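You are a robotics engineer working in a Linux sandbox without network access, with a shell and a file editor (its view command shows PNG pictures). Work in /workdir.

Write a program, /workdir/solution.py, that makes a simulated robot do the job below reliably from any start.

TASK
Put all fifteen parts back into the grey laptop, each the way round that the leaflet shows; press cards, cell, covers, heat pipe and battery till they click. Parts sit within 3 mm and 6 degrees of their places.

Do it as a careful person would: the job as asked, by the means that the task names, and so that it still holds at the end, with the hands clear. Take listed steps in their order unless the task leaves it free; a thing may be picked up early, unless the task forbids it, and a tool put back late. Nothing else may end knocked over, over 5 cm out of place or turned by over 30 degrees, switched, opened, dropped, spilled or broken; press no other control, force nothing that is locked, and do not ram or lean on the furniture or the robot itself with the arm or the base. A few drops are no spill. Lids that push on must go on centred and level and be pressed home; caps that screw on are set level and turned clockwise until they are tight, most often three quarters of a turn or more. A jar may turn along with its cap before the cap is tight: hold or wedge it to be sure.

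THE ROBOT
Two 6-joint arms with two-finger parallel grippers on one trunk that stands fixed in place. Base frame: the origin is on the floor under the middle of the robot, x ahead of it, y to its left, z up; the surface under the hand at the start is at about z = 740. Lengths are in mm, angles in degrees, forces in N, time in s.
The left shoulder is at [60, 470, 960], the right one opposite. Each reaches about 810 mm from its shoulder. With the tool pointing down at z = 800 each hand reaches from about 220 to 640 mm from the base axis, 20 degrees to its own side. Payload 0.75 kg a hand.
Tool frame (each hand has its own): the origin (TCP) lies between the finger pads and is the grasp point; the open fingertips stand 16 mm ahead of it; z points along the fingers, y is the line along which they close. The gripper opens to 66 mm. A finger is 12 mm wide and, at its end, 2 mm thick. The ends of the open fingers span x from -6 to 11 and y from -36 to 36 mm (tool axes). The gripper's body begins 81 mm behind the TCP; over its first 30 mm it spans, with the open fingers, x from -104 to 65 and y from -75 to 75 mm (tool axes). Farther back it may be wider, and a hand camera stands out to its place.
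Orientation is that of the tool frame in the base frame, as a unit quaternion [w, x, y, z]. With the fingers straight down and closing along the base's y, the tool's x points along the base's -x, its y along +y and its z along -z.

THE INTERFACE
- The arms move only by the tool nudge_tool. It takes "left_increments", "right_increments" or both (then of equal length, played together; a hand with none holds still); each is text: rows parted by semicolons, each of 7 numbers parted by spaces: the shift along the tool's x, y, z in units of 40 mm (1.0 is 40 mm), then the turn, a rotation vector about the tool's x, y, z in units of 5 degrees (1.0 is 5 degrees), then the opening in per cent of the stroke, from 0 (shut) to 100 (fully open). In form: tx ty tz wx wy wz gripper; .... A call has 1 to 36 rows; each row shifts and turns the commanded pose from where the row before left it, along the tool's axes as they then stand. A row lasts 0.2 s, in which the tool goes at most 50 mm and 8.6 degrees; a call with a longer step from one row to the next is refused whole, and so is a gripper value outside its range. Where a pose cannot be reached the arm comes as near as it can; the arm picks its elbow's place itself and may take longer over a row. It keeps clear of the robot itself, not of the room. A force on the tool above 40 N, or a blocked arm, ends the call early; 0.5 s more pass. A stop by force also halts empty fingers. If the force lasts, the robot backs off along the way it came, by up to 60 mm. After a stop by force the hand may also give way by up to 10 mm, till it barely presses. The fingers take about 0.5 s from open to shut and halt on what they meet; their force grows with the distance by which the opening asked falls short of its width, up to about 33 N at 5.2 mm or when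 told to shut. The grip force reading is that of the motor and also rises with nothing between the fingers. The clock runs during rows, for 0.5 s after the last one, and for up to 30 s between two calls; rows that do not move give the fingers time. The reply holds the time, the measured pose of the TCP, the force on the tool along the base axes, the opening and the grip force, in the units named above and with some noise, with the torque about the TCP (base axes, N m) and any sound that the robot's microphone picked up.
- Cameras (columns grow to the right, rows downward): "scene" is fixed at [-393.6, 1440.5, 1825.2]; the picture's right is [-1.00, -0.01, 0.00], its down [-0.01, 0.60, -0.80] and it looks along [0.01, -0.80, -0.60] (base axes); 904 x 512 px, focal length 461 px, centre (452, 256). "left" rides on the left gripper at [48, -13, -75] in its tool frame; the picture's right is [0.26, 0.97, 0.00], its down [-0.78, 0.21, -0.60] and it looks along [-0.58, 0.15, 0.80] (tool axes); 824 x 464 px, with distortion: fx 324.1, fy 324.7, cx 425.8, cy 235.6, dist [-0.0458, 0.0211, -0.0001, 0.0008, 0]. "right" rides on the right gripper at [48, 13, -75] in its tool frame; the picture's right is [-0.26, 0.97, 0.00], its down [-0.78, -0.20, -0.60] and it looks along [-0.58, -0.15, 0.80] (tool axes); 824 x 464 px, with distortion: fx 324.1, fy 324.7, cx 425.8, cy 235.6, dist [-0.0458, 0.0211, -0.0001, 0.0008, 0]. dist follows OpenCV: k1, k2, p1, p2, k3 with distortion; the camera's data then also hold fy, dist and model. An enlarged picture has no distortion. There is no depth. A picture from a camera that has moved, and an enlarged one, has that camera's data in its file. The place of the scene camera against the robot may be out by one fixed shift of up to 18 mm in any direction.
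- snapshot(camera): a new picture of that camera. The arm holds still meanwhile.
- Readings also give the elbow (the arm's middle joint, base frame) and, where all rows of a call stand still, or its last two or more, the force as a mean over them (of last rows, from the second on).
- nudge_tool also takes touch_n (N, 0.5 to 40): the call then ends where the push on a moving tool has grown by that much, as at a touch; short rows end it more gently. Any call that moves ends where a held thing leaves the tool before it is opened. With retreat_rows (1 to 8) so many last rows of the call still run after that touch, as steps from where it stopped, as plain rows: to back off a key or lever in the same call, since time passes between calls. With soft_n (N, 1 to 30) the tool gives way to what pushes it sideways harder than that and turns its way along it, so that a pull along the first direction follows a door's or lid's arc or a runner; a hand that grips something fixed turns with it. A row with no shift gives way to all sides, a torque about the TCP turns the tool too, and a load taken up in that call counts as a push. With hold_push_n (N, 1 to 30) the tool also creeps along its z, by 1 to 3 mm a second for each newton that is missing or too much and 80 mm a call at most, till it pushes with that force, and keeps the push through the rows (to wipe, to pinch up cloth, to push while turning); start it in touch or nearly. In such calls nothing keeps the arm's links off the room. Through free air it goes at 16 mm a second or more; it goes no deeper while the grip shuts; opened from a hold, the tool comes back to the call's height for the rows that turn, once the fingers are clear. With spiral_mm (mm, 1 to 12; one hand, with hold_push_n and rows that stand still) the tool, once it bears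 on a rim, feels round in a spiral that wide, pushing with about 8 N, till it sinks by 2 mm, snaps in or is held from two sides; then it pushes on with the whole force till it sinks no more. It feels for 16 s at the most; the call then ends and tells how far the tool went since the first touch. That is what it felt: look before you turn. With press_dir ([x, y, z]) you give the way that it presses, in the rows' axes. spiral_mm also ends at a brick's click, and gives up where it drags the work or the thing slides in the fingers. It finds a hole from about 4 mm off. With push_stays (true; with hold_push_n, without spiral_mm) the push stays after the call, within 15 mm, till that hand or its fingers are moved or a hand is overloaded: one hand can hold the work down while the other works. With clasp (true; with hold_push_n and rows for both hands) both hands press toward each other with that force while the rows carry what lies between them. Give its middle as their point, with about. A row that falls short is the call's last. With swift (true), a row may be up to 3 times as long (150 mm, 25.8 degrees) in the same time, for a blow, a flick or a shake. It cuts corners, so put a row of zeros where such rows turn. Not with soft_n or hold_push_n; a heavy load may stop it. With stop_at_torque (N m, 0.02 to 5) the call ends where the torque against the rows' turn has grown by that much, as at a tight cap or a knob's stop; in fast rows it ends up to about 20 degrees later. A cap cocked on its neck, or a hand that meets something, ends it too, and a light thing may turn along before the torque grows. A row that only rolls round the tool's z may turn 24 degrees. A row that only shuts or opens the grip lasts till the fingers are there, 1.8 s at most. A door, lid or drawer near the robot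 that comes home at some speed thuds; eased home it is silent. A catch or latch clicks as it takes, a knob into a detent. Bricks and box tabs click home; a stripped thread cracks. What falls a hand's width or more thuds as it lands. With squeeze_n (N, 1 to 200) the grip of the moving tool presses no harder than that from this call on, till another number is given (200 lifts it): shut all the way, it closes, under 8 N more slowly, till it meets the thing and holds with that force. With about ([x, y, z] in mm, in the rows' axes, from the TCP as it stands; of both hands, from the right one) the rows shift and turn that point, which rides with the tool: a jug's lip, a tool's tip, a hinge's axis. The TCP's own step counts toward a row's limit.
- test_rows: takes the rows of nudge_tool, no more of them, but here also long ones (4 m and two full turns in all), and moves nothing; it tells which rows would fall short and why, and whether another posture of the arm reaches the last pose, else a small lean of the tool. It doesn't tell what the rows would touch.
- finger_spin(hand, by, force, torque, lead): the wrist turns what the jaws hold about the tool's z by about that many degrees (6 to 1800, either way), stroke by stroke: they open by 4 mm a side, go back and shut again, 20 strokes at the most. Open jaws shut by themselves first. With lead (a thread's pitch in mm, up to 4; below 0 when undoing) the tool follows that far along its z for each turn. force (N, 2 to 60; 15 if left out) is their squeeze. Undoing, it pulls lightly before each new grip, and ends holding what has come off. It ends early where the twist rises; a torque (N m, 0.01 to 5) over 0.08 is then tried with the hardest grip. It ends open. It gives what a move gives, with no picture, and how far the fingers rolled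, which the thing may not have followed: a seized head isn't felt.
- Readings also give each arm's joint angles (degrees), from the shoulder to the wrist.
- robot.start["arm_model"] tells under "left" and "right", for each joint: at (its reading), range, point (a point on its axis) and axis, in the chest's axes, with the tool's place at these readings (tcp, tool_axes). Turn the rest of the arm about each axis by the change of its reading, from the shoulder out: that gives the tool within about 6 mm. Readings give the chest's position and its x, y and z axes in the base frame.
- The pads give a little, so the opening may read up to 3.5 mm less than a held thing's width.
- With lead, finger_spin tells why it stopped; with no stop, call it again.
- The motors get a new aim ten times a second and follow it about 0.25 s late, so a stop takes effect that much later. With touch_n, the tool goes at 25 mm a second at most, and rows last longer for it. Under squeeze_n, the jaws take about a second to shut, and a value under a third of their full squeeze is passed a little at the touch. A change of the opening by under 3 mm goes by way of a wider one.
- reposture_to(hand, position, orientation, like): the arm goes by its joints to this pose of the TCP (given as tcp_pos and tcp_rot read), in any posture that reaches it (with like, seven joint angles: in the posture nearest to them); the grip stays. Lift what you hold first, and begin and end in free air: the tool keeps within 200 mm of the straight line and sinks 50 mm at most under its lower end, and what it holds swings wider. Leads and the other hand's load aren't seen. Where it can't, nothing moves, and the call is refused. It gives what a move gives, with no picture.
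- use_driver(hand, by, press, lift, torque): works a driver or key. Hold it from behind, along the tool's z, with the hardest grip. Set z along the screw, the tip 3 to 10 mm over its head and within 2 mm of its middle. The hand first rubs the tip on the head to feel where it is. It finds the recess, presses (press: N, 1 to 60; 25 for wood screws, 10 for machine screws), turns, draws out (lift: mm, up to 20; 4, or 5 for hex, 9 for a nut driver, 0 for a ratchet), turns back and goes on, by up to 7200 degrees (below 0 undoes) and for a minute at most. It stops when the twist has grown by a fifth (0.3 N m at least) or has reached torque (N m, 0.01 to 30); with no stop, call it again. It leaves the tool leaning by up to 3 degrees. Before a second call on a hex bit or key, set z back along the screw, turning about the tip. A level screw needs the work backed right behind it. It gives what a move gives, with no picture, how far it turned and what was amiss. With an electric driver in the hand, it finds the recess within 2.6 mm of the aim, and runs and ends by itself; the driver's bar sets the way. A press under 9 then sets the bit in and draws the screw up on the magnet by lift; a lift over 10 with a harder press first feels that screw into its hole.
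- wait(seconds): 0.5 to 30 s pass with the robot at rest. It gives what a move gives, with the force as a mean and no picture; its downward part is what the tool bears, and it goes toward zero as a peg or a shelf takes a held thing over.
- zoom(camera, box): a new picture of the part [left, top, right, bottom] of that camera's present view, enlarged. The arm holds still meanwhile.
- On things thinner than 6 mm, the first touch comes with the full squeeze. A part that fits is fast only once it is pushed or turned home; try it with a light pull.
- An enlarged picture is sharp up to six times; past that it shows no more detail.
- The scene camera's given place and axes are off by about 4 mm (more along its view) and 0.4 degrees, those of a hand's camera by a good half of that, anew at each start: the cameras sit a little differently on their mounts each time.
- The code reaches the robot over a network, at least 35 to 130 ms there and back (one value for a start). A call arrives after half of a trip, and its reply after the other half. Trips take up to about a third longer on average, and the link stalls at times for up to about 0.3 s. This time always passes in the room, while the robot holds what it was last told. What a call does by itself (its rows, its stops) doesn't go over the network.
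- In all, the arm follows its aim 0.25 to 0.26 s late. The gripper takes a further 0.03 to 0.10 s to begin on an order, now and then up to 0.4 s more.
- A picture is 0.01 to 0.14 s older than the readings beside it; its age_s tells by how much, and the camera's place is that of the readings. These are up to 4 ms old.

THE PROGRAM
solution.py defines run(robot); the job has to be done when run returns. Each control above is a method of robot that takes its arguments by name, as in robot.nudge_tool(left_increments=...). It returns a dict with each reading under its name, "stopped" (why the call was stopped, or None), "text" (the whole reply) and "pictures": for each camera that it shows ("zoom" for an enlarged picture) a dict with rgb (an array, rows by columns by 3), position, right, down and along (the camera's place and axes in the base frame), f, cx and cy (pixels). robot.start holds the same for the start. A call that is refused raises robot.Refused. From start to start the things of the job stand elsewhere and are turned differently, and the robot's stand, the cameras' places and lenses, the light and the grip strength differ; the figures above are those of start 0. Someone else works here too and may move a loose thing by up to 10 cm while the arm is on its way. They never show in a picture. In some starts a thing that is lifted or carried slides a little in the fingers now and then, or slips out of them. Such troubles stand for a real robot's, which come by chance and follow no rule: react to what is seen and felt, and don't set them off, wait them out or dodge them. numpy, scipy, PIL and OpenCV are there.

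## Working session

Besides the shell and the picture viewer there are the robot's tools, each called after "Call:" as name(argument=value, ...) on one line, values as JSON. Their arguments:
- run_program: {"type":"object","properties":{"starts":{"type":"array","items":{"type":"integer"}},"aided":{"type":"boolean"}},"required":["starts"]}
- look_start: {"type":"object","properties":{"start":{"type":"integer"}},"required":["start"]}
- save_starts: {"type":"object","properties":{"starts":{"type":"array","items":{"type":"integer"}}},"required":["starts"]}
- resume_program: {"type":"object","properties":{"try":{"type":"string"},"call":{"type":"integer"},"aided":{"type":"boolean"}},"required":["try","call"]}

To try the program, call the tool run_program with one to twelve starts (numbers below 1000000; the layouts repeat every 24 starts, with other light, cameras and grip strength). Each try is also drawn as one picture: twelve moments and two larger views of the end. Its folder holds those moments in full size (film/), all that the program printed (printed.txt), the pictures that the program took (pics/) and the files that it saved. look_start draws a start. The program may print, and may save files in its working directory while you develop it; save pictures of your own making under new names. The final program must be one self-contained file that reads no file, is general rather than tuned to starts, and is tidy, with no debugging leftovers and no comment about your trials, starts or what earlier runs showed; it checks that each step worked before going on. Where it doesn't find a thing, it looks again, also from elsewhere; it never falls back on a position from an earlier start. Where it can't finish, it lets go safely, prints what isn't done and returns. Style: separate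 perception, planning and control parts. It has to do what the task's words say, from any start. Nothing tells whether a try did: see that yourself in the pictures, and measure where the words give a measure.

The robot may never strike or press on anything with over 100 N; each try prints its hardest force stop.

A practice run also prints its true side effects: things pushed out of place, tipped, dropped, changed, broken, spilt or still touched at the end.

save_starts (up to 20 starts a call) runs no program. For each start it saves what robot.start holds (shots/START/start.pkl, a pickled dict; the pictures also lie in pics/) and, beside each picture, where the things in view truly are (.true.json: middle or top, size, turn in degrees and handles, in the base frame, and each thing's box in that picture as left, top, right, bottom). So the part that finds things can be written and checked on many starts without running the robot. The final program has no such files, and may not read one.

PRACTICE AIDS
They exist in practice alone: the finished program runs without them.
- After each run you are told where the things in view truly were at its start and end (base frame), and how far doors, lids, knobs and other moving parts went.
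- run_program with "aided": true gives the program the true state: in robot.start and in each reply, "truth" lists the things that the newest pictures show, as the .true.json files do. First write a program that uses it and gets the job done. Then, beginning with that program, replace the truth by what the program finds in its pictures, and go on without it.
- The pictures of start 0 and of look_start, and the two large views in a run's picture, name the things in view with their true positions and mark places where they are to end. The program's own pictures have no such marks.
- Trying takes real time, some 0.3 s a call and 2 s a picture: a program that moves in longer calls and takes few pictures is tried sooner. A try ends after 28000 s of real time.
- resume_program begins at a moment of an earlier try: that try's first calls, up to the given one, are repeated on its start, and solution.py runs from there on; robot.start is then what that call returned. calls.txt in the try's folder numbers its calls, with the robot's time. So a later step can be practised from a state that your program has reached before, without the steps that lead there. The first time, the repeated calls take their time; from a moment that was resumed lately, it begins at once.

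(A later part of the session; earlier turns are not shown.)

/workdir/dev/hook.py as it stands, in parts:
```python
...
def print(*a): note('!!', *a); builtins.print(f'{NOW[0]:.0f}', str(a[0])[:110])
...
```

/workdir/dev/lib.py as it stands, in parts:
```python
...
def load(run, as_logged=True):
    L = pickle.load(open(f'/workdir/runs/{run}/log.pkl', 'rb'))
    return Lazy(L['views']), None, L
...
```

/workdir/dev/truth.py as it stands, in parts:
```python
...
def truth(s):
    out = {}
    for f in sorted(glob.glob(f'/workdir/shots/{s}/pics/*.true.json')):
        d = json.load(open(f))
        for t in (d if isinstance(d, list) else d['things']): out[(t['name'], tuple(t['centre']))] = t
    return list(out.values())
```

```bash
cd /workdir && cat src/40_scene.py src/60_control.py
```

```text
# ---------------------------------------------------------------- perception: the scene

TABLE, BOARD, LAPTOP_LEVEL, PEDESTAL = 740.0, 745.0, 751.3, 752.0
WORKPLACE = (590, 330)    # how far to the side of the laptop, and before or behind it, a part of it may lie
TRUSTED = 0.55            # the share of its edges from which a thing counts as seen
LEAFLET_HALF, LEAFLET_RISE, LEAFLET_LEAN = 213.0, 257.0, 153.0


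@dataclass(eq=False)
class Part:
    model: Model
    pose: np.ndarray


def backing(model, sighting):
    """How well the edges in a picture bear out a sighting; not at all if too little of the part is in view."""
    return sighting.support * (sighting.length > 0.45 * min(sum(model.size[:2]), 150) and tilt_of(sighting.pose) < 50)


def trusted(model, sighting):
    if backing(model, sighting) < TRUSTED:
        raise Trouble(f'the {model.name} is not where it should be')
    return sighting.pose


def merit(view, model, sighting):
    """How well a sighting matches the model in shape and colour: a true one comes to 0.5 or more."""
    return backing(model, sighting) - colour_error(view, model.prisms, sighting.pose)


def twin_turns(model):
    """The turns after which a part's outline looks the same though the part does not."""
    return np.arange(0, model.period or 1, 360 if model is HEAT_PIPE else 90 if model.size[0] == model.size[1] else 180)


def fit_part(view, model, guess, spread, reach):
    """Like fit; a pattern on the part can hold a fit some steps off, so the next steps are tried as well."""
    best = fit(view, model.prisms, guess, spread, reach)
    for way in (-1, 1) if model.repeat and best.support > 0.5 else ():
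        step = shift(*np.multiply(way, model.repeat))
        while backing(model, other := fit(view, model.prisms, best.pose @ step, spread, 1.5)) > best.support + 0.015:
            best = other
    return best


def search(view, model, plane, extent, count):
    """The things on a plane that look most like a part, as (merit, sighting)."""
    turns, reach = twin_turns(model), float(np.clip(model.radius / 5, 4, 18))
    spread, found = (7, 7, 4, 3, 3, 5) if model.period else (3, 3, 3, 1, 1, 1), []
    for guess in candidates(view, model, plane, extent, model.period / len(turns) / 2, count):
        sightings = [fit_part(view, model, guess, spread, reach)]
        if sightings[0].support > 0.3:
            sightings += [fit_part(view, model, guess @ turn(z=angle), spread, reach) for angle in turns[1:]]
        found.append(max(((merit(view, model, s), s) for s in sightings), key=lambda pair: pair[0]))
    return found


def sight(view, model, guess, doubt):
    """Measure a part that lies within about doubt (mm) of the guess and is seldom tilted from it."""
    def near(start, within):
        swing = min(5.0, 1 + np.degrees(within / model.radius))
        steady = fit_part(view, model, start, (within, within, min(within, 3), 0.7, 0.7, swing), 2.5 * within)
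        if not model.period or steady.support > 0.93:
            return steady
        tilted = fit_part(view, model, steady.pose, (2, 2, 3, 5, 5, swing), 5)
        return tilted if backing(model, tilted) > backing(model, steady) + 0.06 else steady

    best = near(guess, doubt)
    if backing(model, best) < 0.8 and doubt > 2:
        others = [near(start, 2.5) for start in candidates(view, model, guess, (4 * doubt, 4 * doubt), 15, 2)]
        best = max([best] + others, key=lambda sighting: backing(model, sighting) + 0.05 * (sighting is best))
    return best


def sight_held(view, model, held):
    """Measure a part in the hand, where it can only have slid and swung between the pads."""
    closing, best = np.abs(held[1, :3]), Sighting(view.tool @ held)
    for slide, swing in ((1.5, 2.0), (6.0, 10.0)):
        spread = np.r_[slide - (slide - 0.7) * closing, 1.2 + swing * closing] if model.period else (slide, 0.5, 1, 1, 1, 1)
        seen = fit_part(view, model, view.tool @ held, spread, 3 * slide)
        if backing(model, seen) > backing(model, best) + 0.1:
            best = seen
        if backing(model, best) > 0.8:
            break
    return best


def identify(view, model, guess):
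    """The pose of a part near the guess, whichever way round it lies, or None."""
    sightings = [sight(view, model, guess @ turn(z=angle), 5) for angle in twin_turns(model)]
    value, best = max(((merit(view, model, s), s) for s in sightings), key=lambda pair: pair[0])
    return best.pose if value > 0.5 else None


def overlap(a, b):
    """Whether the middle of either part lies within the other."""
    return any((np.abs(apply(inv(one.pose), other.pose[:3, 3])[:2]) < np.array(one.model.size[:2]) / 2).all()
               for one, other in ((a, b), (b, a)))


def find_laptop(view, around, prisms=LAPTOP.prisms, extent=(200, 200), swing=25, covers=()):
    model = Model('laptop', LAPTOP.size, prisms)
    guesses = candidates(view, model, around, extent, swing, 3) or [around]
    return max((fit(view, prisms, guess, (20, 20, 20, 5, 5, 5), 10, covers) for guess in guesses),
               key=lambda sighting: sighting.support)


def find_leaflet(views, world_laptop):
    """The pose of the middle of the leaflet's lower edge: a pale sheet that leans back behind the laptop."""
    across, up = np.linspace(-LEAFLET_HALF, LEAFLET_HALF, 20), np.linspace(20, 120, 8)
    slope = np.array([0, LEAFLET_LEAN, LEAFLET_RISE]) / math.hypot(LEAFLET_LEAN, LEAFLET_RISE)
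    inside = [[x, 0, 0] + 8 * slope for x in across]
    outside = [[x, -12, 0] for x in across]
    for way, height in itertools.product((-1, 1), up):
        inside.append([way * (LEAFLET_HALF - 8), 0, 0] + height * slope)
        outside.append([way * (LEAFLET_HALF + 12), 0, 0] + height * slope)
    feet = np.array([[x, y, TABLE - LAPTOP_LEVEL] for x in range(-160, 161, 5) for y in range(150, 281, 5)])
    scores = np.zeros(len(feet))
    for view in views:
        pale = np.where(view.hidden, np.nan, (view.image.min(2) + 5) / (view.image.max(2) + 5)).astype(np.float32)
        a, b = (sample(pale, view.pixels(world_laptop, feet[:, None] + points), beyond=(np.nan,)) for points in (inside, outside))
        scores += np.nansum(a - b, axis=1)
    return world_laptop @ shift(*feet[cv2.blur(scores.reshape(65, -1), (3, 3)).argmax()])


class Scene:
    """What is known of the laptop, the parts in it and the parts that are still loose."""

    def __init__(self, laptop):
        self.laptop, self.leaflet = laptop, laptop @ shift(0, 175, TABLE - LAPTOP_LEVEL)
        self.loose, self.seated = [], {}    # seated: for each filled bay, the part's pose in the laptop's frame

    @property
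    def level(self):
        """The laptop's pose on the level table; the measured one carries the errors of the arm that saw it."""
        return shift(*self.laptop[:2, 3], LAPTOP_LEVEL) @ turn(z=yaw_of(self.laptop))

    def settled(self, measured):
        """A part's measured pose as it counts for planning."""
        if self.in_laptop(measured[:3, 3]):
            return self.level @ inv(self.laptop) @ measured
        return shift(*measured[:2, 3], np.clip(measured[2, 3] + 2, TABLE, PEDESTAL)) @ turn(z=yaw_of(measured))

    def laptop_prisms(self):
        return LAPTOP.prisms + [prism.moved(lying) for bay, lying in self.seated.items() for prism in bay.model.prisms]

    def missing(self, model):
        """How many parts of a kind are neither seated nor known to lie somewhere."""
        return (sum(bay.model is model and bay not in self.seated for bay in BAYS)
                - sum(part.model is model for part in self.loose))

    def wanted(self):
        """The kinds of part that are missing."""
        return [model for model in dict.fromkeys(bay.model for bay in BAYS) if self.missing(model) > 0]

    def in_laptop(self, position):
        return (np.abs(apply(inv(self.laptop), position)[:2]) < np.array(LAPTOP.size[:2]) / 2).all()

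    def covers(self):
        return [(part.model, part.pose) for part in self.loose if self.in_laptop(part.pose[:3, 3])]

    def track_laptop(self, view, covers):
        """Measure the laptop anew in a close picture."""
        seen = fit(view, self.laptop_prisms(), self.level, (3, 3, 2, 0.5, 0.5, 0.8), 9, covers + self.covers())
        if seen.support < TRUSTED or seen.length < 60:
            raise Trouble('the laptop is not where it should be')
        self.laptop = seen.pose

    def discover(self, views, models):
        """Add the missing parts of these kinds that the pictures show."""
        found = []
        for view, model in itertools.product(views, models):
            eye, ahead = view.camera[:3, 3], view.camera[:3, :3] @ np.linalg.inv(view.lens) @ [412, 230, 1]
            middle = eye + ahead * (BOARD - eye[2]) / ahead[2]
            plane = shift(*middle[:2], BOARD + 2) @ turn(z=np.degrees(np.arctan2(view.camera[1, 0], view.camera[0, 0])))
            reach = norm(middle - eye) / view.lens[0, 0] * np.array([412, 260])
            for value, sighting in search(view, model, plane, reach, 2 + 2 * self.missing(model)):
                place = np.abs(apply(inv(self.laptop), sighting.pose[:3, 3])[:2])
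                if value > 0.58 and sighting.length > 0.9 * sum(model.size[:2]) and (place < WORKPLACE).all():
                    found.append((value * sighting.length ** 0.25, Part(model, self.settled(sighting.pose))))
        taken = [Part(bay.model, self.laptop @ lying) for bay, lying in self.seated.items()]
        for _, part in sorted(found, key=lambda pair: -pair[0]):
            if (self.missing(part.model) > 0 and not any(overlap(part, other) for other in self.loose)
                    and not any(overlap(part, other) and other.model is part.model for other in taken)):
                self.loose.append(part)

# ---------------------------------------------------------------- control

PLAY = np.array([0.3, 2.7, 0.55, 0.42, 0.5, 0.6])          # how far a joint's aim must swing back before it reverses
SCATTER = np.array([0.08, 0.1, 0.08, 0.15, 0.12, 0.2])     # by how much a joint misses a small step
STIFFNESS = np.array([43, 265, 227, 10.4, 37, 10.4])       # N m per radian
ALL_JOINTS, SHOULDER_ONLY = np.ones(6, bool), np.arange(6) == 1
WIDE_FRAME, FULL_FRAME = [190, 0, 660, 264], [0, 0, 824, 464]


class Link:
    """The way to the robot's controls. It listens for the catches: latched tells that one took and has not let go."""

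    def __init__(self, robot):
        self.robot, self.latched = robot, False

    def call(self, control, **arguments):
        try:
            reply = getattr(self.robot, control)(**arguments)
        except self.robot.Refused as refusal:
            raise Trouble(f'refused: {refusal}') from refusal
        heard = str(reply.get('heard'))
        self.latched = (self.latched or 'snap' in heard) and 'pop' not in heard
        return reply


class Arm:
    """One arm with its gripper and camera. Poses and joint angles are true ones: readings plus offsets."""

    def __init__(self, link, side):
        self.link, self.side = link, side
        self.offsets = np.zeros(6)
        self.take_readings(link.robot.start)
        self.aim, self.opening = self.read.copy(), STROKE
        self.sag = np.array([0.05, -0.9, 0.5, 0.0, 0.0, 0.0])    # aim less reading in the middle of the play
        self.way = np.zeros(6)                                   # the way each joint last moved
        self.halted = False
        picture = link.robot.start['pictures'][side]
        self.mount = self.given_mount = inv(forward(side, self.read)) @ camera_pose(picture)

    def take_readings(self, reply):
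        rotation = Rotation.from_quat(reply[self.side + '_tcp_rot'], scalar_first=True).as_matrix()
        self.read = inverse(self.side, pose(reply[self.side + '_tcp_pos'], rotation))
        if self.read is None:
            self.read = np.delete(reply[self.side + '_joint angles'], 2)
        self.gap = reply[self.side + '_finger_gap']

    def holds(self, width):
        return self.opening == 0 and self.gap > width / 2

    @property
    def joints(self):
        return self.read + self.offsets

    @property
    def tool(self):
        return forward(self.side, self.joints)

    def look(self, frame=FULL_FRAME):
        picture = self.link.call('zoom', camera=self.side, box=frame)['pictures']['zoom']
        read = inverse(self.side, camera_pose(picture) @ inv(self.given_mount))
        self.read = self.read if read is None else read
        return View(picture, self, self.read, self.gap)

    def send(self, aims, rest=0):
        """Play aims for the joints as rows, and then some rows of rest."""
        steps = []
        for aim in aims:
            for q in spaced(self.side, self.aim, aim, 47.0):
                steps.append(inv(forward(self.side, self.aim)) @ forward(self.side, q))
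                self.aim = q
        rows = [' '.join(f'{value:.5f}' for value in (*step[:3, 3] / 40, *rotvec(step) / 5, self.opening / STROKE * 100))
                for step in steps + [np.eye(4)] * rest]
        for first in range(0, len(rows), 36):
            reply = self.link.call('nudge_tool', **{self.side + '_increments': ';'.join(rows[first:first + 36])})
            self.take_readings(reply)
            if reply['stopped']:
                self.aim, self.halted = self.read + self.sag, True
                raise Trouble(reply['stopped'])

    def regain(self):
        """After a stop the robot's aim is not known: give it a new one outright. The hand must be in free air."""
        if self.halted:
            self.aim = np.clip(self.read + self.sag, LOWEST_JOINTS, HIGHEST_JOINTS)
            tool = forward(self.side, self.aim)
            self.take_readings(self.link.call(
                'reposture_to', hand=self.side, position=tool[:3, 3].tolist(), like=np.insert(self.aim, 2, 0).tolist(),
                orientation=Rotation.from_matrix(tool[:3, :3]).as_quat(scalar_first=True).tolist()))
            self.halted = False

    def follow(self, path, rest=1, moving=ALL_JOINTS, free=True):
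        """Go through joint angles, leading the moving joints by their friction; free: the hand touches nothing."""
        aims, last, way = [], self.joints, np.zeros(6)
        for q in path:
            way = np.where(moving & (np.abs(q - last) > 0.02), np.sign(q - last), way)
            aims.append(np.where(moving, q - self.offsets, self.read) + self.sag + way * PLAY / 2)
            last = q
        self.send(aims, rest)
        self.way = np.where(way != 0, way, self.way)
        if free:
            lag = self.aim - self.read
            self.sag = np.where(way != 0, lag - way * PLAY / 2, np.clip(self.sag, lag - PLAY / 2, lag + PLAY / 2))

    def go(self, q, step=45.0, free=True):
        self.follow(spaced(self.side, self.joints, q, step), free=free)

    def reach(self, tool, point, step=20.0, free=True):
        self.go(nearest_posture(self.side, tool, self.joints, point), step, free)

    def creep(self, goal, point, weights, tolerance, tries=4):
        """Bring the tool to a near pose, each time by the joints that promise the least miss.

        weights turns a pose_error into the misses that count, in mm. Returns the miss that is left.
        """
        for left in range(tries, -1, -1):
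            miss = weights @ pose_error(self.tool, goal, point)
            if norm(miss) < tolerance or not left:
                break
            effects, options = weights @ jacobian(self.side, self.joints, point), []
            for choice in itertools.product((False, True), repeat=6):
                used = effects * choice
                step = np.linalg.solve(used.T @ used + 0.02 * np.eye(6), used.T @ miss)
                scatter = (SCATTER + 0.1 * PLAY * (step * self.way < 0)) * np.linalg.norm(used, axis=0)
                if ((self.joints + step > LOWEST_JOINTS - 3) & (self.joints + step < HIGHEST_JOINTS + 2)).all():
                    options.append((math.hypot(norm(miss - used @ step), norm(scatter)), np.array(choice), step))
            _, choice, step = min(options, key=lambda option: option[0])
            if not choice.any():
                break
            self.follow([self.joints + step], moving=choice)
        return norm(miss)

    def rise(self, height, free=True):
        """Go up, or down, by the shoulder alone."""
        self.follow(spaced(self.side, self.joints, raised(self.side, self.joints, height), 6.0), 1, SHOULDER_ONLY, free)

    def lean(self, force, point, rest=1):
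        """Push straight down with a point of the tool that already touches something."""
        torques = -np.degrees(jacobian(self.side, self.joints, point)[2]) * force / 1000
        aim = self.read + self.sag + SHOULDER_ONLY * PLAY / 2 + np.degrees(torques / STIFFNESS)
        self.send(np.linspace(self.aim, aim, 3)[1:], rest)

    def set_opening(self, opening, rest=3):
        self.opening = float(np.clip(opening, 0, STROKE))
        self.send([], rest)
```

```bash
cd /workdir && cat dev/hook.py dev/why.py dev/mk.sh dev/res.py; cat /tmp/pl.py; ls runs | tail -30; ls shots | head -40
```

```text
# ---- development only
import pickle, time, traceback, base64, zlib, sys, builtins
np.set_printoptions(suppress=True, precision=2, linewidth=200)
LOG, SEEN, MOVES, NOW, CALLS, STATES, TAG, JOB = [], [], [], [0.0], [0], [], [''], []
NOTES, REPLY = open('notes.txt', 'w'), [None]
def note(*a): builtins.print(f'{NOW[0]:6.1f} #{CALLS[0]}', *a, flush=True, file=NOTES)
def print(*a): note('!!', *a); builtins.print(f'{NOW[0]:.0f}', str(a[0])[:110])
def wrapped(owner, name):
    def deco(f):
        old = owner[name] if isinstance(owner, dict) else getattr(owner, name)
        new = lambda *a, **k: f(old, *a, **k)
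        owner.__setitem__(name, new) if isinstance(owner, dict) else setattr(owner, name, new)
    return deco
G = globals()
@wrapped(Arm, 'look')
def _(old, self, *a):
    v = old(self, *a); v.number = len(LOG); s = JOB[0].scene
    LOG.append(dict(side=self.side, jpg=cv2.imencode('.jpg', v.image.astype('u1'), [1, 96])[1], lens=v.lens, joints=v.joints, gap=v.gap, offsets=self.offsets.copy(), mount=self.mount.copy(), given=self.given_mount, t=NOW[0], tag=TAG[0], by=sys._getframe(2).f_code.co_name + '/' + sys._getframe(3).f_code.co_name, call=CALLS[0],
                    seated=s and {BAYS.index(b): T for b, T in s.seated.items()}, loose=s and [(p.model.name, p.pose) for p in s.loose], laptop=s and s.laptop))
    return v
@wrapped(Arm, 'send')
def _(old, self, aims, rest=0):
    before = self.aim.copy(), self.read.copy()
    try: old(self, aims, rest)
    finally:
        r = REPLY[0] or self.link.robot.start
        MOVES.append(dict(side=self.side, before=before, aim=self.aim.copy(), read=self.read.copy(), n=len(aims), t=r['time_s'], sag=self.sag.copy(), force=r[self.side + '_ft_force'], torque=r[self.side + '_ft_torque'], gap=self.gap, opening=self.opening, call=CALLS[0], by=sys._getframe(2).f_code.co_name))
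@wrapped(Link, 'call')
def _(old, self, control, **k):
    CALLS[0] += 1; r = old(self, control, **k); NOW[0] = r.get('time_s', NOW[0])
    if control != 'zoom': REPLY[0] = r
    if r.get('heard') or r.get('stopped'): note('    heard', r.get('heard'), 'stopped', r.get('stopped'), control)
    return r
def seen(kind, view, model, guess, s):
    SEEN.append((view.number, model.name, s.pose, guess, s.support))
    note('    ' + kind, view.number, f'{s.support:.2f} {s.length:.0f}', s.pose[:3, 3] - guess[:3, 3], rotvec(inv(guess) @ s.pose), 'at', s.pose[:3, 3].round(1), f'tilt {tilt_of(s.pose):.1f}'); return s
@wrapped(G, 'sight')
def _(old, view, model, guess, doubt): return seen('sight', view, model, guess, old(view, model, guess, doubt))
@wrapped(G, 'sight_held')
def _(old, view, model, held): return seen('inhand', view, model, view.tool @ held, old(view, model, held))
LAST = [None]
@wrapped(G, 'fit')
def _(old, *a): LAST[0] = old(*a); return LAST[0]
@wrapped(Scene, 'track_laptop')
def _(old, self, view, *a):
    b = self.laptop
    try: old(self, view, *a)
    finally:
        s = LAST[0]; SEEN.append((view.number, 'laptop', s.pose, b, s.support))
        note('    laptop', view.number, f'{s.support:.2f} {s.length:.0f}', s.pose[:3, 3] - b[:3, 3], rotvec(inv(self.level) @ s.pose), f'z {s.pose[2, 3]:.1f}')
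@wrapped(Scene, 'discover')
def _(old, self, views, models):
    before = list(self.loose); r = old(self, views, models)
    note('  discover', [v.number for v in views], len(models), [(p.model.name, *p.pose[:2, 3].round().astype(int).tolist(), round(yaw_of(p.pose))) for p in self.loose if p not in before], 'missing', [m.name for m in self.wanted()]); return r
@wrapped(G, 'calibrate_joints')
def _(old, arms, *a):
    r = old(arms, *a); note('calibrated', r[0][:3, 3], r[1], [arm.offsets for arm in arms]); return r
@wrapped(Arm, 'creep')
def _(old, self, goal, point, *a):
    c, e = CALLS[0], pose_error(self.tool, goal, point); r = old(self, goal, point, *a)
    note('    creep', CALLS[0] - c, e.round(1), '->', pose_error(self.tool, goal, point).round(1), f'{r:.1f}'); return r
@wrapped(Errand, 'best_pick')
def _(old, self, tried):
    p = old(self, tried)
    if p.side: note('PICK', self.model.name, self.part.pose[:3, 3].round(), p.side, f'cost {p.cost:.1f} pitch {np.degrees(np.arcsin(p.grasp.part_tool[2, 0])):.0f} spin {p.spin} width {p.grasp.hold.width} at', apply(p.grasp.part_tool, TIP).round(0))
    return p
@wrapped(Job, 'grip')
def _(old, self, arm, model, lying, pick):
    r = old(self, arm, model, lying, pick); note(f'  held gap {arm.gap}', 'tip in part', apply(inv(r), FINGERTIP).round(1).tolist(), 'turn', rotvec(r @ pick.grasp.part_tool).round(1)); return r
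LAND = [None, None]
@wrapped(Job, 'land')
def _(old, self, arm, model, held, standing, entry):
    note('  land at', standing[:3, 3], round(tilt_of(standing))); LAND[:] = standing, held
    try: old(self, arm, model, held, standing, entry)
    finally: LAND[0] = None
    e = inv(self.scene.laptop @ standing) @ arm.tool @ LAND[1]; note('  landed', e[:3, 3], rotvec(e), 'latched' * self.link.latched)
@wrapped(Job, 'check_hold')
def _(old, self, arm, model, held):
    r = LAND[1] = old(self, arm, model, held)
    if LAND[0] is not None: e = inv(self.scene.laptop @ LAND[0]) @ arm.tool @ r; note('    off', e[:3, 3], rotvec(e))
    return r
@wrapped(Arm, 'lean')
def _(old, self, force, point, *a):
    old(self, force, point, *a); note('    lean', force, apply(inv(JOB[0].scene.laptop) @ self.tool, point), REPLY[0][self.side + '_ft_force'])
@wrapped(Job, 'inspect')
def _(old, self, arm, model, lying):
    r = old(self, arm, model, lying); note('  LIES', model.name, (inv(lying) @ r)[:3, 3], rotvec(inv(lying) @ r), 'latched' * self.link.latched); return r
@wrapped(Job, 'refit')
def _(old, self, bay):
    if bay in self.scene.seated: return
    STATES.append(state(self)); TAG[0] = BAYS.index(bay); note('== bay', TAG[0], bay.model.name, 'state', len(STATES) - 1); old(self, bay)
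    note('== done' if bay in self.scene.seated else '== FAILED', TAG[0])
@wrapped(Job, '__init__')
def _(old, self, robot): JOB[:] = [self]; old(self, robot)
def dump(**extra): pickle.dump(dict(views=LOG, seen=SEEN, moves=MOVES, states=STATES, **extra), open('log.pkl', 'wb'))
def state(job):
    s = job.scene
    return dict(calls=CALLS[0], bay=len(STATES), arms={k: {n: v for n, v in a.__dict__.items() if n != 'link'} for k, a in job.arms.items()},
                busy=job.busy and job.busy.side, laptop=s.laptop, leaflet=s.leaflet, loose=[(p.model.name, p.pose) for p in s.loose], seated={BAYS.index(b): T for b, T in s.seated.items()})
def restore(robot, st):
    job = Job.__new__(Job); job.arms = {}; job.link = Link(robot); CALLS[0] = st['calls']; models = {b.model.name: b.model for b in BAYS}; JOB[:] = [job]
    for k, d in st['arms'].items():
        a = job.arms[k] = Arm.__new__(Arm); a.link = job.link; a.__dict__.update(d)
    job.busy = job.arms.get(st['busy']); s = job.scene = Scene(st['laptop']); s.leaflet = st['leaflet']
    s.loose = [Part(models[n], T) for n, T in st['loose']]; s.seated = {BAYS[k]: T for k, T in st['seated'].items()}
    return job
_run = run
def run(robot):
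    t = time.process_time()
    try: _run(robot)
    except Exception: traceback.print_exc(file=sys.stdout)
    note('cpu', round(time.process_time() - t), 'views', len(LOG)); dump()
"why.py run bay [occurrence]: why picks are infeasible in the logged state"
exec(open('/workdir/dev/data.py').read())
def scene_of(st):
    s = Scene(st['laptop']); s.leaflet = st['leaflet']; s.loose = [Part(M[n], T) for n, T in st['loose']]; s.seated = {BAYS[k]: T for k, T in st['seated'].items()}; return s
def pitch_of(g): return np.degrees(np.arcsin(g.part_tool[2, 0]))
def explain(sc, part, bay):
    E = Errand(sc, part, bay); print(part.model.name, part.pose[:3, 3].round(), round(yaw_of(part.pose)), 'laptop', sc.level[:2, 3].round(), 'leaflet', (inv(sc.level) @ sc.leaflet)[:2, 3].round())
    rows = []
    for side, g in itertools.product(SHOULDER, grasps_of(part.model)):
        for skew in skews_for(part.model, g.hold):
            tool = E.start @ turn(z=skew) @ g.part_tool
            if strain(side, tool) < math.inf:
                f = E.relief.room(E.relief.near, apply(tool, np.vstack(finger_pieces(jaws_for(g.hold, skew), [FINGER_SKIN])))); b = E.relief.room(E.relief.around, apply(tool, GRIPPER))
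                ok = E.relief.crowding(tool, jaws_for(g.hold, skew)) < math.inf
                put = E.best_put(side, g.part_tool, g.hold.width) if ok else None
                rows.append((-min(b - 3, f + 2.5), f'  {side} w{g.hold.width} heading {yaw_of(tool @ turn(x=180)):.0f} pitch {pitch_of(g):.0f} skew {skew} fingers {f:.1f} body {b:.1f}' + (f' put {put.cost:.1f} {put.final}' if put else '')))
    print(len(rows), 'reachable'); print('\n'.join(r[1] for r in sorted(rows)[:8]))
if __name__ == '__main__':
    for run, b in zip(sys.argv[1::2], sys.argv[2::2]):
        L = pickle.load(open(f'/workdir/runs/{run}/log.pkl', 'rb')); bay = BAYS[int(b)]
        l = [l for l in L['views'] if l['tag'] == int(b) and any(n == bay.model.name for n, T in l['loose'])]
        st = [s for s in L['states'] if int(b) not in s['seated'] and (len(s['seated']) >= int(b) - 1 or s is L['states'][-1])][0]; sc = scene_of(st); print('==', run)
        for p in sc.loose:
            if p.model is bay.model: explain(sc, p, bay)
#!/bin/bash
cd /workdir; cat src/*.py > solution.py; if [ -n "$1" ]; then cat dev/hook.py "$@" >> solution.py; fi; python -c "import ast;ast.parse(open('solution.py').read())" && wc -l solution.py
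"usage: res.py run state_index script  -> solution.py with the embedded state STATE"
import pickle, sys, base64, zlib, subprocess
L = pickle.load(open(f'/workdir/runs/{sys.argv[1]}/log.pkl', 'rb')); st = L['states'][int(sys.argv[2])]
open('/tmp/_state.py', 'w').write(f"STATE = pickle.loads(zlib.decompress(base64.b64decode('{base64.b64encode(zlib.compress(pickle.dumps(st))).decode()}')))\n")
subprocess.run(['/workdir/dev/mk.sh', '/tmp/_state.py', sys.argv[3]]); print('call', st['calls'])
exec(open('/workdir/dev/lib.py').read())
laps=pickle.load(open('dev/laps.pkl','rb'))
LEAF={0:(30,178),16:(81,229),4:(-90,232),18:(-15,187),2:(-95,215),13:(-45,220)}
def pitch_of(g): return np.degrees(np.arcsin(g.part_tool[2,0]))
for s in map(int,sys.argv[1:]):
    L=shift(round((laps[s][0,3]-497)/50)*50+497,round((laps[s][1,3]-30)/50)*50+30,750)@turn(z=-90)
    sc=Scene(L); sc.leaflet=L@shift(*LEAF.get(s,(40,235)),-10); sc.loose=[Part(m,T) for m,T,t in true_parts(s)]; line=[]; t0=time.time()
    for b in BAYS:
        ps=[p for p in sc.loose if p.model is b.model]
        if not ps: line.append(b.model.name[:4]+' ?'); continue
        side=np.sign(-b.seat[0,3]); p=max(ps,key=lambda p:side*p.pose[1,3]); nm=b.model.name.split()[-1][:4] if 'heat' in b.model.name else b.model.name[:4]; w=nm+' '
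        for leg in range(3):
            E=Errand(sc,p,b); k=E.best_pick([])
            if k.side is None: w=w.upper()+'XX'; break
            put=E.best_put(k.side,k.grasp.part_tool,k.grasp.hold.width)
            w+=f'{k.side[0]}{pitch_of(k.grasp):.0f}'+(f'w{k.grasp.hold.width}' if k.grasp.hold is not p.model.holds[0] else '')+(f's{k.spin}' if k.spin and p.model.period else '')+(f'/T{tilt_of(put.standing):.0f}' if tilt_of(put.standing)>1 else '')
            if put.final: break
            w+='>%.0f,%.0f,%.0f>'%(*put.lying[:2,3],yaw_of(put.lying)); p.pose=L@put.lying
        line.append(w); sc.loose.remove(p); sc.seated[b]=b.seat
    print(s,L[:2,3].astype(int),' | '.join(w for w in line if len(w)>8),'%.0fs'%(time.time()-t0),flush=True)
003_start1
004_start0
005_start0
006_start0
007_start0
008_start0
009_start0
009_start13
009_start2
009_start4
010_start11
010_start20
011_start11
012_start11
013_start0
013_start1
013_start11
013_start20
014_start13
014_start14
014_start16
014_start18
014_start2
014_start22
014_start23
014_start3
014_start4
014_start5
014_start6
014_start8
0
1
10
11
12
13
14
15
16
17
18
19
2
20
21
22
23
3
4
5
6
7
8
9
```

```bash
cd /workdir && cat dev/lib.py dev/data.py dev/truth.py dev/show.py; ls shots/23 shots/23/pics runs/014_start23 | head -50; python -c "
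import json
d=json.load(open('shots/23/pics/000_scene.true.json'))
print(type(d)); 
for t in (d if isinstance(d,list) else d.get('things',d)): print(t)"
```

```text
import glob, pickle, sys, json, time
import os
for _f in sorted(glob.glob(os.environ.get('SRC', '/workdir/src') + '/*.py')): exec(compile(open(_f).read(), _f, 'exec'))
np.set_printoptions(suppress=True, precision=2, linewidth=220)
exec(open('/workdir/dev/truth.py').read())
def save(f, im): cv2.imwrite(f, np.ascontiguousarray(np.clip(im, 0, 255).astype('u1')[..., ::-1]))
def _m(p, R): return pose(p, Rotation.from_matrix(np.array(R).T).as_matrix())
CAM = {'left': _m([47.6, -13, -75], [[0.257, 0.966, 0], [-0.775, 0.206, -0.598], [-0.578, 0.153, 0.802]]), 'right': _m([47.6, 12.6, -74.8], [[-0.257, 0.966, 0], [-0.775, -0.206, -0.598], [-0.578, -0.153, 0.802]])}
class FakeArm:
    def __init__(s, side, offsets=None, mount=None): s.side = side; s.offsets = np.zeros(6) if offsets is None else np.array(offsets); s.mount = CAM[side] if mount is None else mount
def draw(view, items, scale=1, gain=1):
    "items: (prisms, pose[, covers])"
    im = cv2.resize(np.clip(view.image * gain, 0, 255).astype('u1'), None, fx=scale, fy=scale, interpolation=cv2.INTER_CUBIC)
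    for it in items:
        e = expected_edges(view, *it)
        if len(e.points) == 0: continue
        off, found = measure_edges(view.image, e, 3.0); found = ((abs(off) < 1.7) * found).max(1) > 0.5
        for p, f in zip((e.pixels + 0.5) * scale - 0.5, found): cv2.circle(im, tuple((p * 16).astype(int)), 12, (0, 255, 0) if f else (255, 0, 255), -1, cv2.LINE_AA, 4)
    return im
def montage(f, ims, cols, scale=1):
    ims = [cv2.resize(np.clip(i, 0, 255).astype('u1'), None, fx=scale, fy=scale, interpolation=cv2.INTER_AREA) for i in ims]
    h = max(i.shape[0] for i in ims); w = max(i.shape[1] for i in ims)
    M = np.zeros(((len(ims) + cols - 1) // cols * h, cols * w, 3), np.uint8)
    for k, im in enumerate(ims): M[k // cols * h:k // cols * h + im.shape[0], k % cols * w:k % cols * w + im.shape[1]] = im
    save(f, M)
def text(im, s, y=16): cv2.putText(im, s, (3, y), 0, 0.55, (255, 255, 0), 2); return im
def make_view(l, k=0):
    a = FakeArm(l['side'], l['offsets'], l['mount']); a.given_mount = l['given']; K = l['lens']
    v = View(dict(rgb=cv2.imdecode(l['jpg'], 1), f=K[0, 0], cx=K[0, 2] + .5, cy=K[1, 2] + .5), a, l['joints'], l['gap']); v.tag = l['tag']; v.t = l['t']; v.number = k
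    return v
class Lazy:
    def __init__(s, logs): s.logs = logs
    def __len__(s): return len(s.logs)
    def __getitem__(s, k): return make_view(s.logs[k], k)
def load(run, as_logged=True):
    L = pickle.load(open(f'/workdir/runs/{run}/log.pkl', 'rb'))
    return Lazy(L['views']), None, L
def calib(views, arms):
    for a in arms.values(): calibrate_mount(a, [v for v in views if v.arm is a and v.tag in ('sweep', 'first', 'calib')])
    for v in views: v.locate()
    S = []
    for v in views:
        if v.tag in ('first', 'calib'):
            C = candidates(v, LAPTOP, shift(520, 50, 750) @ turn(z=-90), (200, 200), 25, 3)
            s = max((fit(v, LAPTOP.prisms, c, (20, 20, 20, 5, 5, 5), 10) for c in C), key=lambda s: s.support)
            S.append((v, inv(v.camera) @ s.pose)); v.support = s.support; lap = s.pose
    lap, miss = calibrate_joints(list(arms.values()), S, shift(*lap[:2, 3], 750) @ turn(z=yaw_of(lap)))
    for v in views: v.locate()
    return lap, miss, S
NAMES = {'laptop touchpad': TOUCHPAD, 'laptop speaker': SPEAKER, 'cooling fan': FAN, 'green memory module': MEMORY, 'black drive card': DRIVE, 'white wireless card': WIRELESS, 'clock cell': CELL, 'red port board': PORT_BOARD, 'copper heat pipe': HEAT_PIPE, 'blue heat spreader': SPREADER, 'perforated shield': SHIELD, 'slim battery': BATTERY}
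def true_parts(s):
    return [(NAMES[t['name']], shift(t['centre'][0], t['centre'][1], t['centre'][2] - t['size'][2] / 2) @ turn(z=t['yaw']) @ shift(y=-7 if 'pipe' in t['name'] else 0), t) for t in truth(s % 24) if t['name'] in NAMES]
exec(open('/workdir/dev/lib.py').read())
M = {b.model.name: b.model for b in BAYS}; M['laptop'] = LAPTOP
def samples(runs):
    "one entry per (view, thing): best logged sighting"
    out = []
    for run in runs:
        views, arms, L = load(run, True); best = {}
        for k, n, T, g, s in L['seen']:
            if (k, n) not in best or s > best[k, n]['support']: best[k, n] = dict(run=run, k=k, name=n, pose=T, guess=g, support=s, by=L['views'][k]['by'], log=L['views'][k])
        out += best.values()
    return out
def rectified(view, T, half, z, px):
    xs, ys = np.arange(-half[0], half[0], 1 / px) + 0.5 / px, -(np.arange(-half[1], half[1], 1 / px) + 0.5 / px)
    P = np.dstack([*np.meshgrid(xs, ys), np.full((len(ys), len(xs)), z)])
    return sample(view.image, view.pixels(T, P), cv2.INTER_CUBIC)
def gridded(im, half, px, prisms=(), step=10):
    im = np.clip(im, 0, 255).astype('u1').copy()
    for x in range(-int(half[0] // step) * step, int(half[0]) + 1, step):
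        for y in range(-int(half[1] // step) * step, int(half[1]) + 1, step): cv2.circle(im, (int((x + half[0]) * px), int((half[1] - y) * px)), 1 + (x == 0 and y == 0), (255, 255, 0), -1)
    for p in prisms: cv2.polylines(im, [(np.c_[(p.outline[:, 0] + half[0]) * px, (half[1] - p.outline[:, 1]) * px] * 16 - 8).astype(np.int32)], True, (255, 0, 255), 1, cv2.LINE_AA, 4)
    return im
import json, glob, numpy as np
def truth(s):
    out = {}
    for f in sorted(glob.glob(f'/workdir/shots/{s}/pics/*.true.json')):
        d = json.load(open(f))
        for t in (d if isinstance(d, list) else d['things']): out[(t['name'], tuple(t['centre']))] = t
    return list(out.values())
exec(open('/workdir/dev/lib.py').read())
"show.py [-cX0,Y0,X1,Y1] [-zZOOM] [-p] run views... [run views...]"
M = {b.model.name: b.model for b in BAYS}
args = sys.argv[1:]; ims = []; crop = None; plain = '-p' in args; z = 1
for a in args:
    if a.startswith('-c'): crop = [int(x) for x in a[2:].split(',')]
    elif a.startswith('-z'): z = float(a[2:])
for a in args:
    if a.startswith('-'): pass
    elif 'start' in a: views, arms, L = load(a, True); run = a
    else:
        k = int(a); v = views[k]; items = []; cov = []
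        for s in L['seen']:
            if s[0] == k and s[1] != 'laptop': items = [(M[s[1]].prisms, s[2])]; cov = [(M[s[1]], s[2])]
        for s in L['seen']:
            if s[0] == k and s[1] == 'laptop':
                sc = Scene(s[2]); sc.seated = {BAYS[i]: T for i, T in L['views'][k]['seated'].items()}; items.append((sc.laptop_prisms(), s[2], cov))
        im = draw(v, [] if plain else items, z, 1.2)
        if crop: im = im[int(crop[1]*z):int(crop[3]*z), int(crop[0]*z):int(crop[2]*z)].copy()
        ims.append(text(im, f"{run[4:]} {k} {L['views'][k]['by']}"))
montage('/tmp/a.png', ims, max(1, 1700 // ims[0].shape[1]))
runs/014_start23:
calls.txt
film
film.png
log.pkl
notes.txt
pics
printed.txt
solution.py

shots/23:
pics
start.pkl

shots/23/pics:
000_left.json
000_left.png
000_left.true.json
000_right.json
000_right.png
000_right.true.json
000_scene.json
000_scene.png
000_scene.true.json
<class 'dict'>
{'name': 'laptop touchpad', 'centre': [469.0, 406.0, 754.0], 'size': [96.0, 54.0, 4.0], 'yaw': -89.0, 'tilt': 0, 'foot_top_z': [752.0, 756.0], 'box': [605, 139, 629, 156]}
{'name': 'laptop speaker', 'centre': [764.0, 440.0, 745.0], 'size': [24.0, 62.0, 10.0], 'yaw': -12.0, 'tilt': 0, 'foot_top_z': [740.0, 750.0], 'box': [664, 125, 675, 135]}
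{'name': 'laptop speaker', 'centre': [350.0, -207.0, 750.0], 'size': [24.0, 62.0, 10.0], 'yaw': 94.0, 'tilt': 0, 'foot_top_z': [745.0, 755.0], 'box': [675, 254, 687, 265]}
{'name': 'cooling fan', 'centre': [432.0, 281.0, 749.0], 'size': [54.0, 54.0, 9.0], 'yaw': -93.0, 'tilt': 0, 'foot_top_z': [745.0, 754.0], 'box': [617, 162, 635, 174]}
{'name': 'cooling fan', 'centre': [753.0, -311.0, 744.0], 'size': [54.0, 54.0, 9.0], 'yaw': -29.0, 'tilt': 0, 'foot_top_z': [740.0, 749.0], 'box': [785, 243, 806, 257]}
{'name': 'green memory module', 'centre': [459.0, -224.0, 754.0], 'size': [70.0, 30.0, 4.0], 'yaw': -86.0, 'tilt': 0, 'foot_top_z': [752.0, 756.0], 'box': [706, 245, 724, 262]}
{'name': 'green memory module', 'centre': [462.0, -328.0, 754.0], 'size': [70.0, 30.0, 4.0], 'yaw': -90.0, 'tilt': 0, 'foot_top_z': [752.0, 756.0], 'box': [724, 266, 745, 284]}
{'name': 'black drive card', 'centre': [549.0, 410.0, 754.0], 'size': [80.0, 22.0, 4.0], 'yaw': -87.0, 'tilt': 0, 'foot_top_z': [752.0, 756.0], 'box': [625, 137, 640, 149]}
{'name': 'white wireless card', 'centre': [618.0, 272.0, 754.0], 'size': [30.0, 22.0, 4.0], 'yaw': -89.0, 'tilt': 0, 'foot_top_z': [752.0, 756.0]}
{'name': 'clock cell', 'centre': [617.0, 337.0, 754.0], 'size': [20.0, 20.0, 3.0], 'yaw': -89.0, 'tilt': 0, 'foot_top_z': [752.0, 755.0]}
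{'name': 'red port board', 'centre': [617.0, -271.0, 756.0], 'size': [44.0, 30.0, 8.0], 'yaw': -85.0, 'tilt': 0, 'foot_top_z': [752.0, 760.0], 'box': [751, 245, 767, 257]}
{'name': 'copper heat pipe', 'centre': [366.0, 33.0, 754.0], 'size': [293.0, 52.0, 10.0], 'yaw': -89.0, 'tilt': 0, 'foot_top_z': [749.0, 759.0], 'box': [628, 185, 678, 238]}
{'name': 'blue heat spreader', 'centre': [550.0, 297.0, 754.0], 'size': [66.0, 22.0, 5.0], 'yaw': -91.0, 'tilt': 0, 'foot_top_z': [752.0, 757.0], 'box': [641, 153, 655, 164]}
{'name': 'perforated shield', 'centre': [363.0, -354.0, 749.0], 'size': [160.0, 40.0, 8.0], 'yaw': -42.0, 'tilt': 0, 'foot_top_z': [745.0, 753.0], 'box': [698, 280, 741, 302]}
{'name': 'slim battery', 'centre': [336.0, 394.0, 749.0], 'size': [196.0, 56.0, 9.0], 'yaw': -85.0, 'tilt': 7, 'foot_top_z': [740.0, 757.0], 'box': [572, 141, 611, 174]}
{'name': 'pipe rest', 'centre': [372.0, 33.0, 747.0], 'size': [190.0, 56.0, 15.0], 'yaw': -89.0, 'tilt': 0, 'foot_top_z': [740.0, 755.0], 'box': [628, 196, 667, 233]}
```

View /workdir/runs/014_start23/film.png

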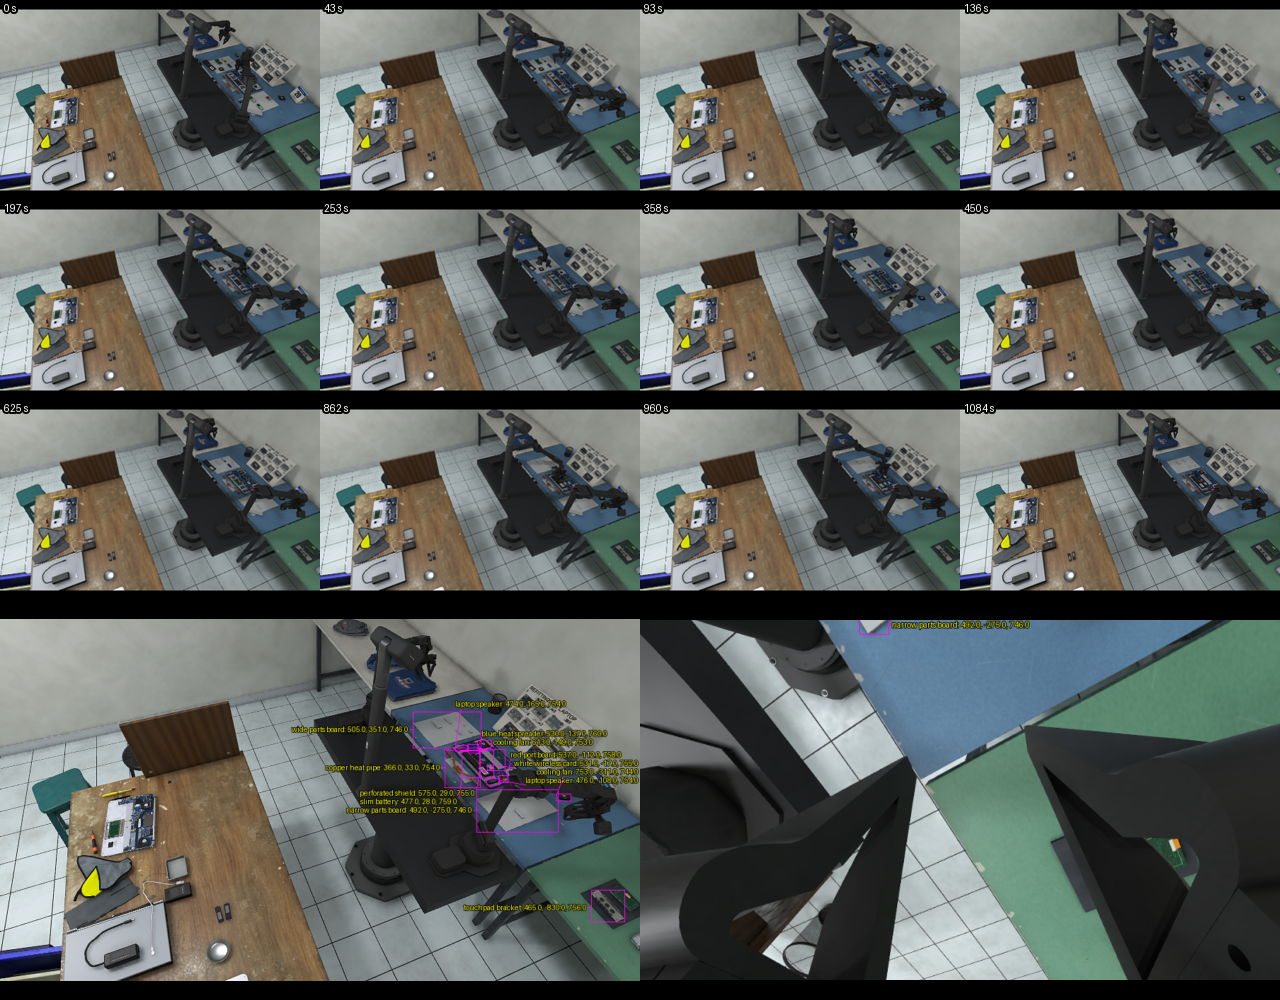

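```bash
cd /workdir && cat > /tmp/all.py <<'E'
exec(open('/workdir/dev/lib.py').read())
import collections
names=collections.Counter()
for s in range(24):
    T=truth(s); names.update({t['name'] for t in T})
    print(s, ' | '.join(f"{t['name'].split()[-1][:5]} {t['centre'][0]:.0f},{t['centre'][1]:.0f} y{t['yaw']:.0f}"+(f" t{t['tilt']}" if t['tilt'] else '') for t in T if t['name'] in ('laptop speaker','cooling fan','perforated shield','slim battery')))
print(names)
E
python /tmp/all.py; cat runs/014_start23/printed.txt | tail -40
```

```text
0 speak 297,396 y62 | speak 657,-291 y-160 | fan 700,305 y60 | fan 536,-216 y-114 | shiel 268,-264 y80 | batte 306,293 y164
1 speak 490,493 y114 | speak 507,-519 y-114 | fan 698,292 y-64 | fan 606,-256 y176 | shiel 299,-367 y72 | batte 343,212 y-9
2 speak 702,227 y-92 | speak 511,-511 y-98 t11 | fan 432,239 y-166 | fan 672,-315 y-47 t7 | shiel 387,-489 y-114 | batte 339,302 y77
3 speak 497,477 y63 | speak 672,-364 y13 | fan 675,238 y-108 | fan 640,-267 y75 t5 | shiel 344,-315 y-89 | batte 296,347 y-103
4 speak 745,446 y139 | speak 650,-430 y73 | fan 511,285 y-25 | fan 638,-326 y-176 | shiel 468,-413 y64 | batte 412,375 y-88
5 speak 754,303 y-106 | speak 558,-441 y-28 | fan 472,244 y-86 | fan 584,-355 y19 | shiel 418,-362 y-101 | batte 378,365 y-95
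6 speak 628,299 y-130 | speak 588,-140 y-41 | fan 379,299 y101 | fan 483,-179 y105 | shiel 369,-429 y-16 t3 | batte 255,354 y96
7 speak 613,540 y107 t6 | speak 473,-200 y-176 | fan 596,355 y-130 t6 | fan 415,-342 y75 | shiel 273,-155 y-64 | batte 314,482 y-95
8 speak 686,184 y-88 | speak 401,-494 y-73 | fan 312,217 y106 t6 | fan 475,-248 y88 | shiel 306,-311 y-114 | batte 330,429 y79
9 speak 656,218 y-112 | speak 673,-429 y-113 t5 | fan 539,362 y143 | fan 521,-419 y-73 | shiel 330,-422 y-77 t7 | batte 310,304 y-91
10 speak 737,385 y15 | speak 579,-448 y78 | fan 439,315 y-162 | fan 275,-172 y-119 t8 | shiel 314,-325 y-72 | batte 339,478 y-97
11 speak 564,374 y71 | speak 223,-265 y-80 t6 | fan 379,326 y-101 | fan 605,-395 y-101 | shiel 305,-248 y86 | batte 275,375 y78
12 speak 597,521 y-47 | speak 581,-211 y-65 | fan 714,381 y-100 | fan 501,-407 y-90 t5 | shiel 410,-211 y77 | batte 309,466 y84
13 speak 637,632 y19 | speak 558,-276 y158 | fan 448,409 y168 | fan 662,-313 y-86 t9 | shiel 435,-155 y97 | batte 346,431 y106
14 speak 587,471 y-85 | speak 478,-497 y-144 t5 | fan 664,236 y2 t9 | fan 582,-460 y179 | shiel 364,-290 y-75 t5 | batte 344,263 y-89
15 speak 679,346 y78 | speak 287,-264 y-143 t8 | fan 399,306 y-19 | fan 562,-165 y-124 | shiel 586,-348 y156 | batte 282,457 y-87 t7
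16 speak 282,515 y-57 | speak 213,-217 y158 t8 | fan 696,237 y52 | fan 610,-224 y169 | shiel 264,-390 y-82 | batte 275,344 y-88
17 speak 551,423 y158 | speak 394,-566 y-56 | fan 414,461 y-126 | fan 533,-512 y12 t5 | shiel 301,-300 y-101 t7 | batte 316,256 y74
18 speak 529,491 y113 | speak 498,-182 y63 | fan 565,311 y-84 t6 | fan 713,-190 y92 | shiel 276,-375 y-85 t3 | batte 277,421 y-96
19 speak 675,168 y-164 | speak 599,-167 y89 | fan 474,348 y-97 | fan 538,-472 y122 t5 | shiel 322,-255 y-103 | batte 402,427 y-101
20 speak 539,493 y-90 | speak 459,-256 y155 | fan 394,307 y28 | fan 451,-458 y-179 t7 | shiel 257,-377 y82 t7 | batte 302,340 y-77
21 speak 618,536 y-136 | speak 497,-179 y109 | fan 470,391 y46 | fan 691,-272 y84 | shiel 324,-192 y52 | batte 367,407 y-74
22 speak 590,272 y1 | fan 365,240 y-86 | fan 679,-372 y172 | shiel 253,-438 y64 | batte 230,296 y-96 t6
23 speak 764,440 y-12 | speak 350,-207 y94 | fan 432,281 y-93 | fan 753,-311 y-29 | shiel 363,-354 y-42 | batte 336,394 y-85 t7
Counter({'perforated shield': 24, 'clock cell': 24, 'red port board': 24, 'green memory module': 24, 'laptop touchpad': 24, 'laptop speaker': 24, 'blue heat spreader': 24, 'cooling fan': 24, 'slim battery': 24, 'black drive card': 24, 'copper heat pipe': 24, 'white wireless card': 22, 'pipe rest': 15, 'wide parts board': 11, 'touchpad bracket': 1})
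49 speaker: the speaker is out of reach
323 fan: the fan is out of reach
338 fan: the fan is out of reach
341 fan: the fan is out of reach
344 fan: the fan is out of reach
346 fan: the fan is out of reach
349 fan: the fan is out of reach
352 fan: the fan is out of reach
365 memory module: the memory module cannot be set down as it is held
378 memory module: the memory module cannot be set down as it is held
382 memory module: the memory module cannot be set down as it is held
400 memory module: the memory module had to be put back
403 memory module: the memory module is out of reach
409 memory module: the memory module is out of reach
415 memory module: the memory module is out of reach
420 memory module: the memory module is out of reach
425 memory module: the memory module is out of reach
430 memory module: the memory module is out of reach
538 memory module: stopped in row 4 (right hand): the held thing left the tool; the commanded pose is now the meas
651 wireless card: stopped in row 1 (left hand): the held thing left the tool; the commanded pose is now the measu
881 fan: the fan is out of reach
889 fan: the fan is out of reach
892 fan: the fan is out of reach
896 fan: the fan is out of reach
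898 fan: the fan is out of reach
901 fan: the fan is out of reach
904 fan: the fan is out of reach
1084 not fitted: fan, heat pipe
```

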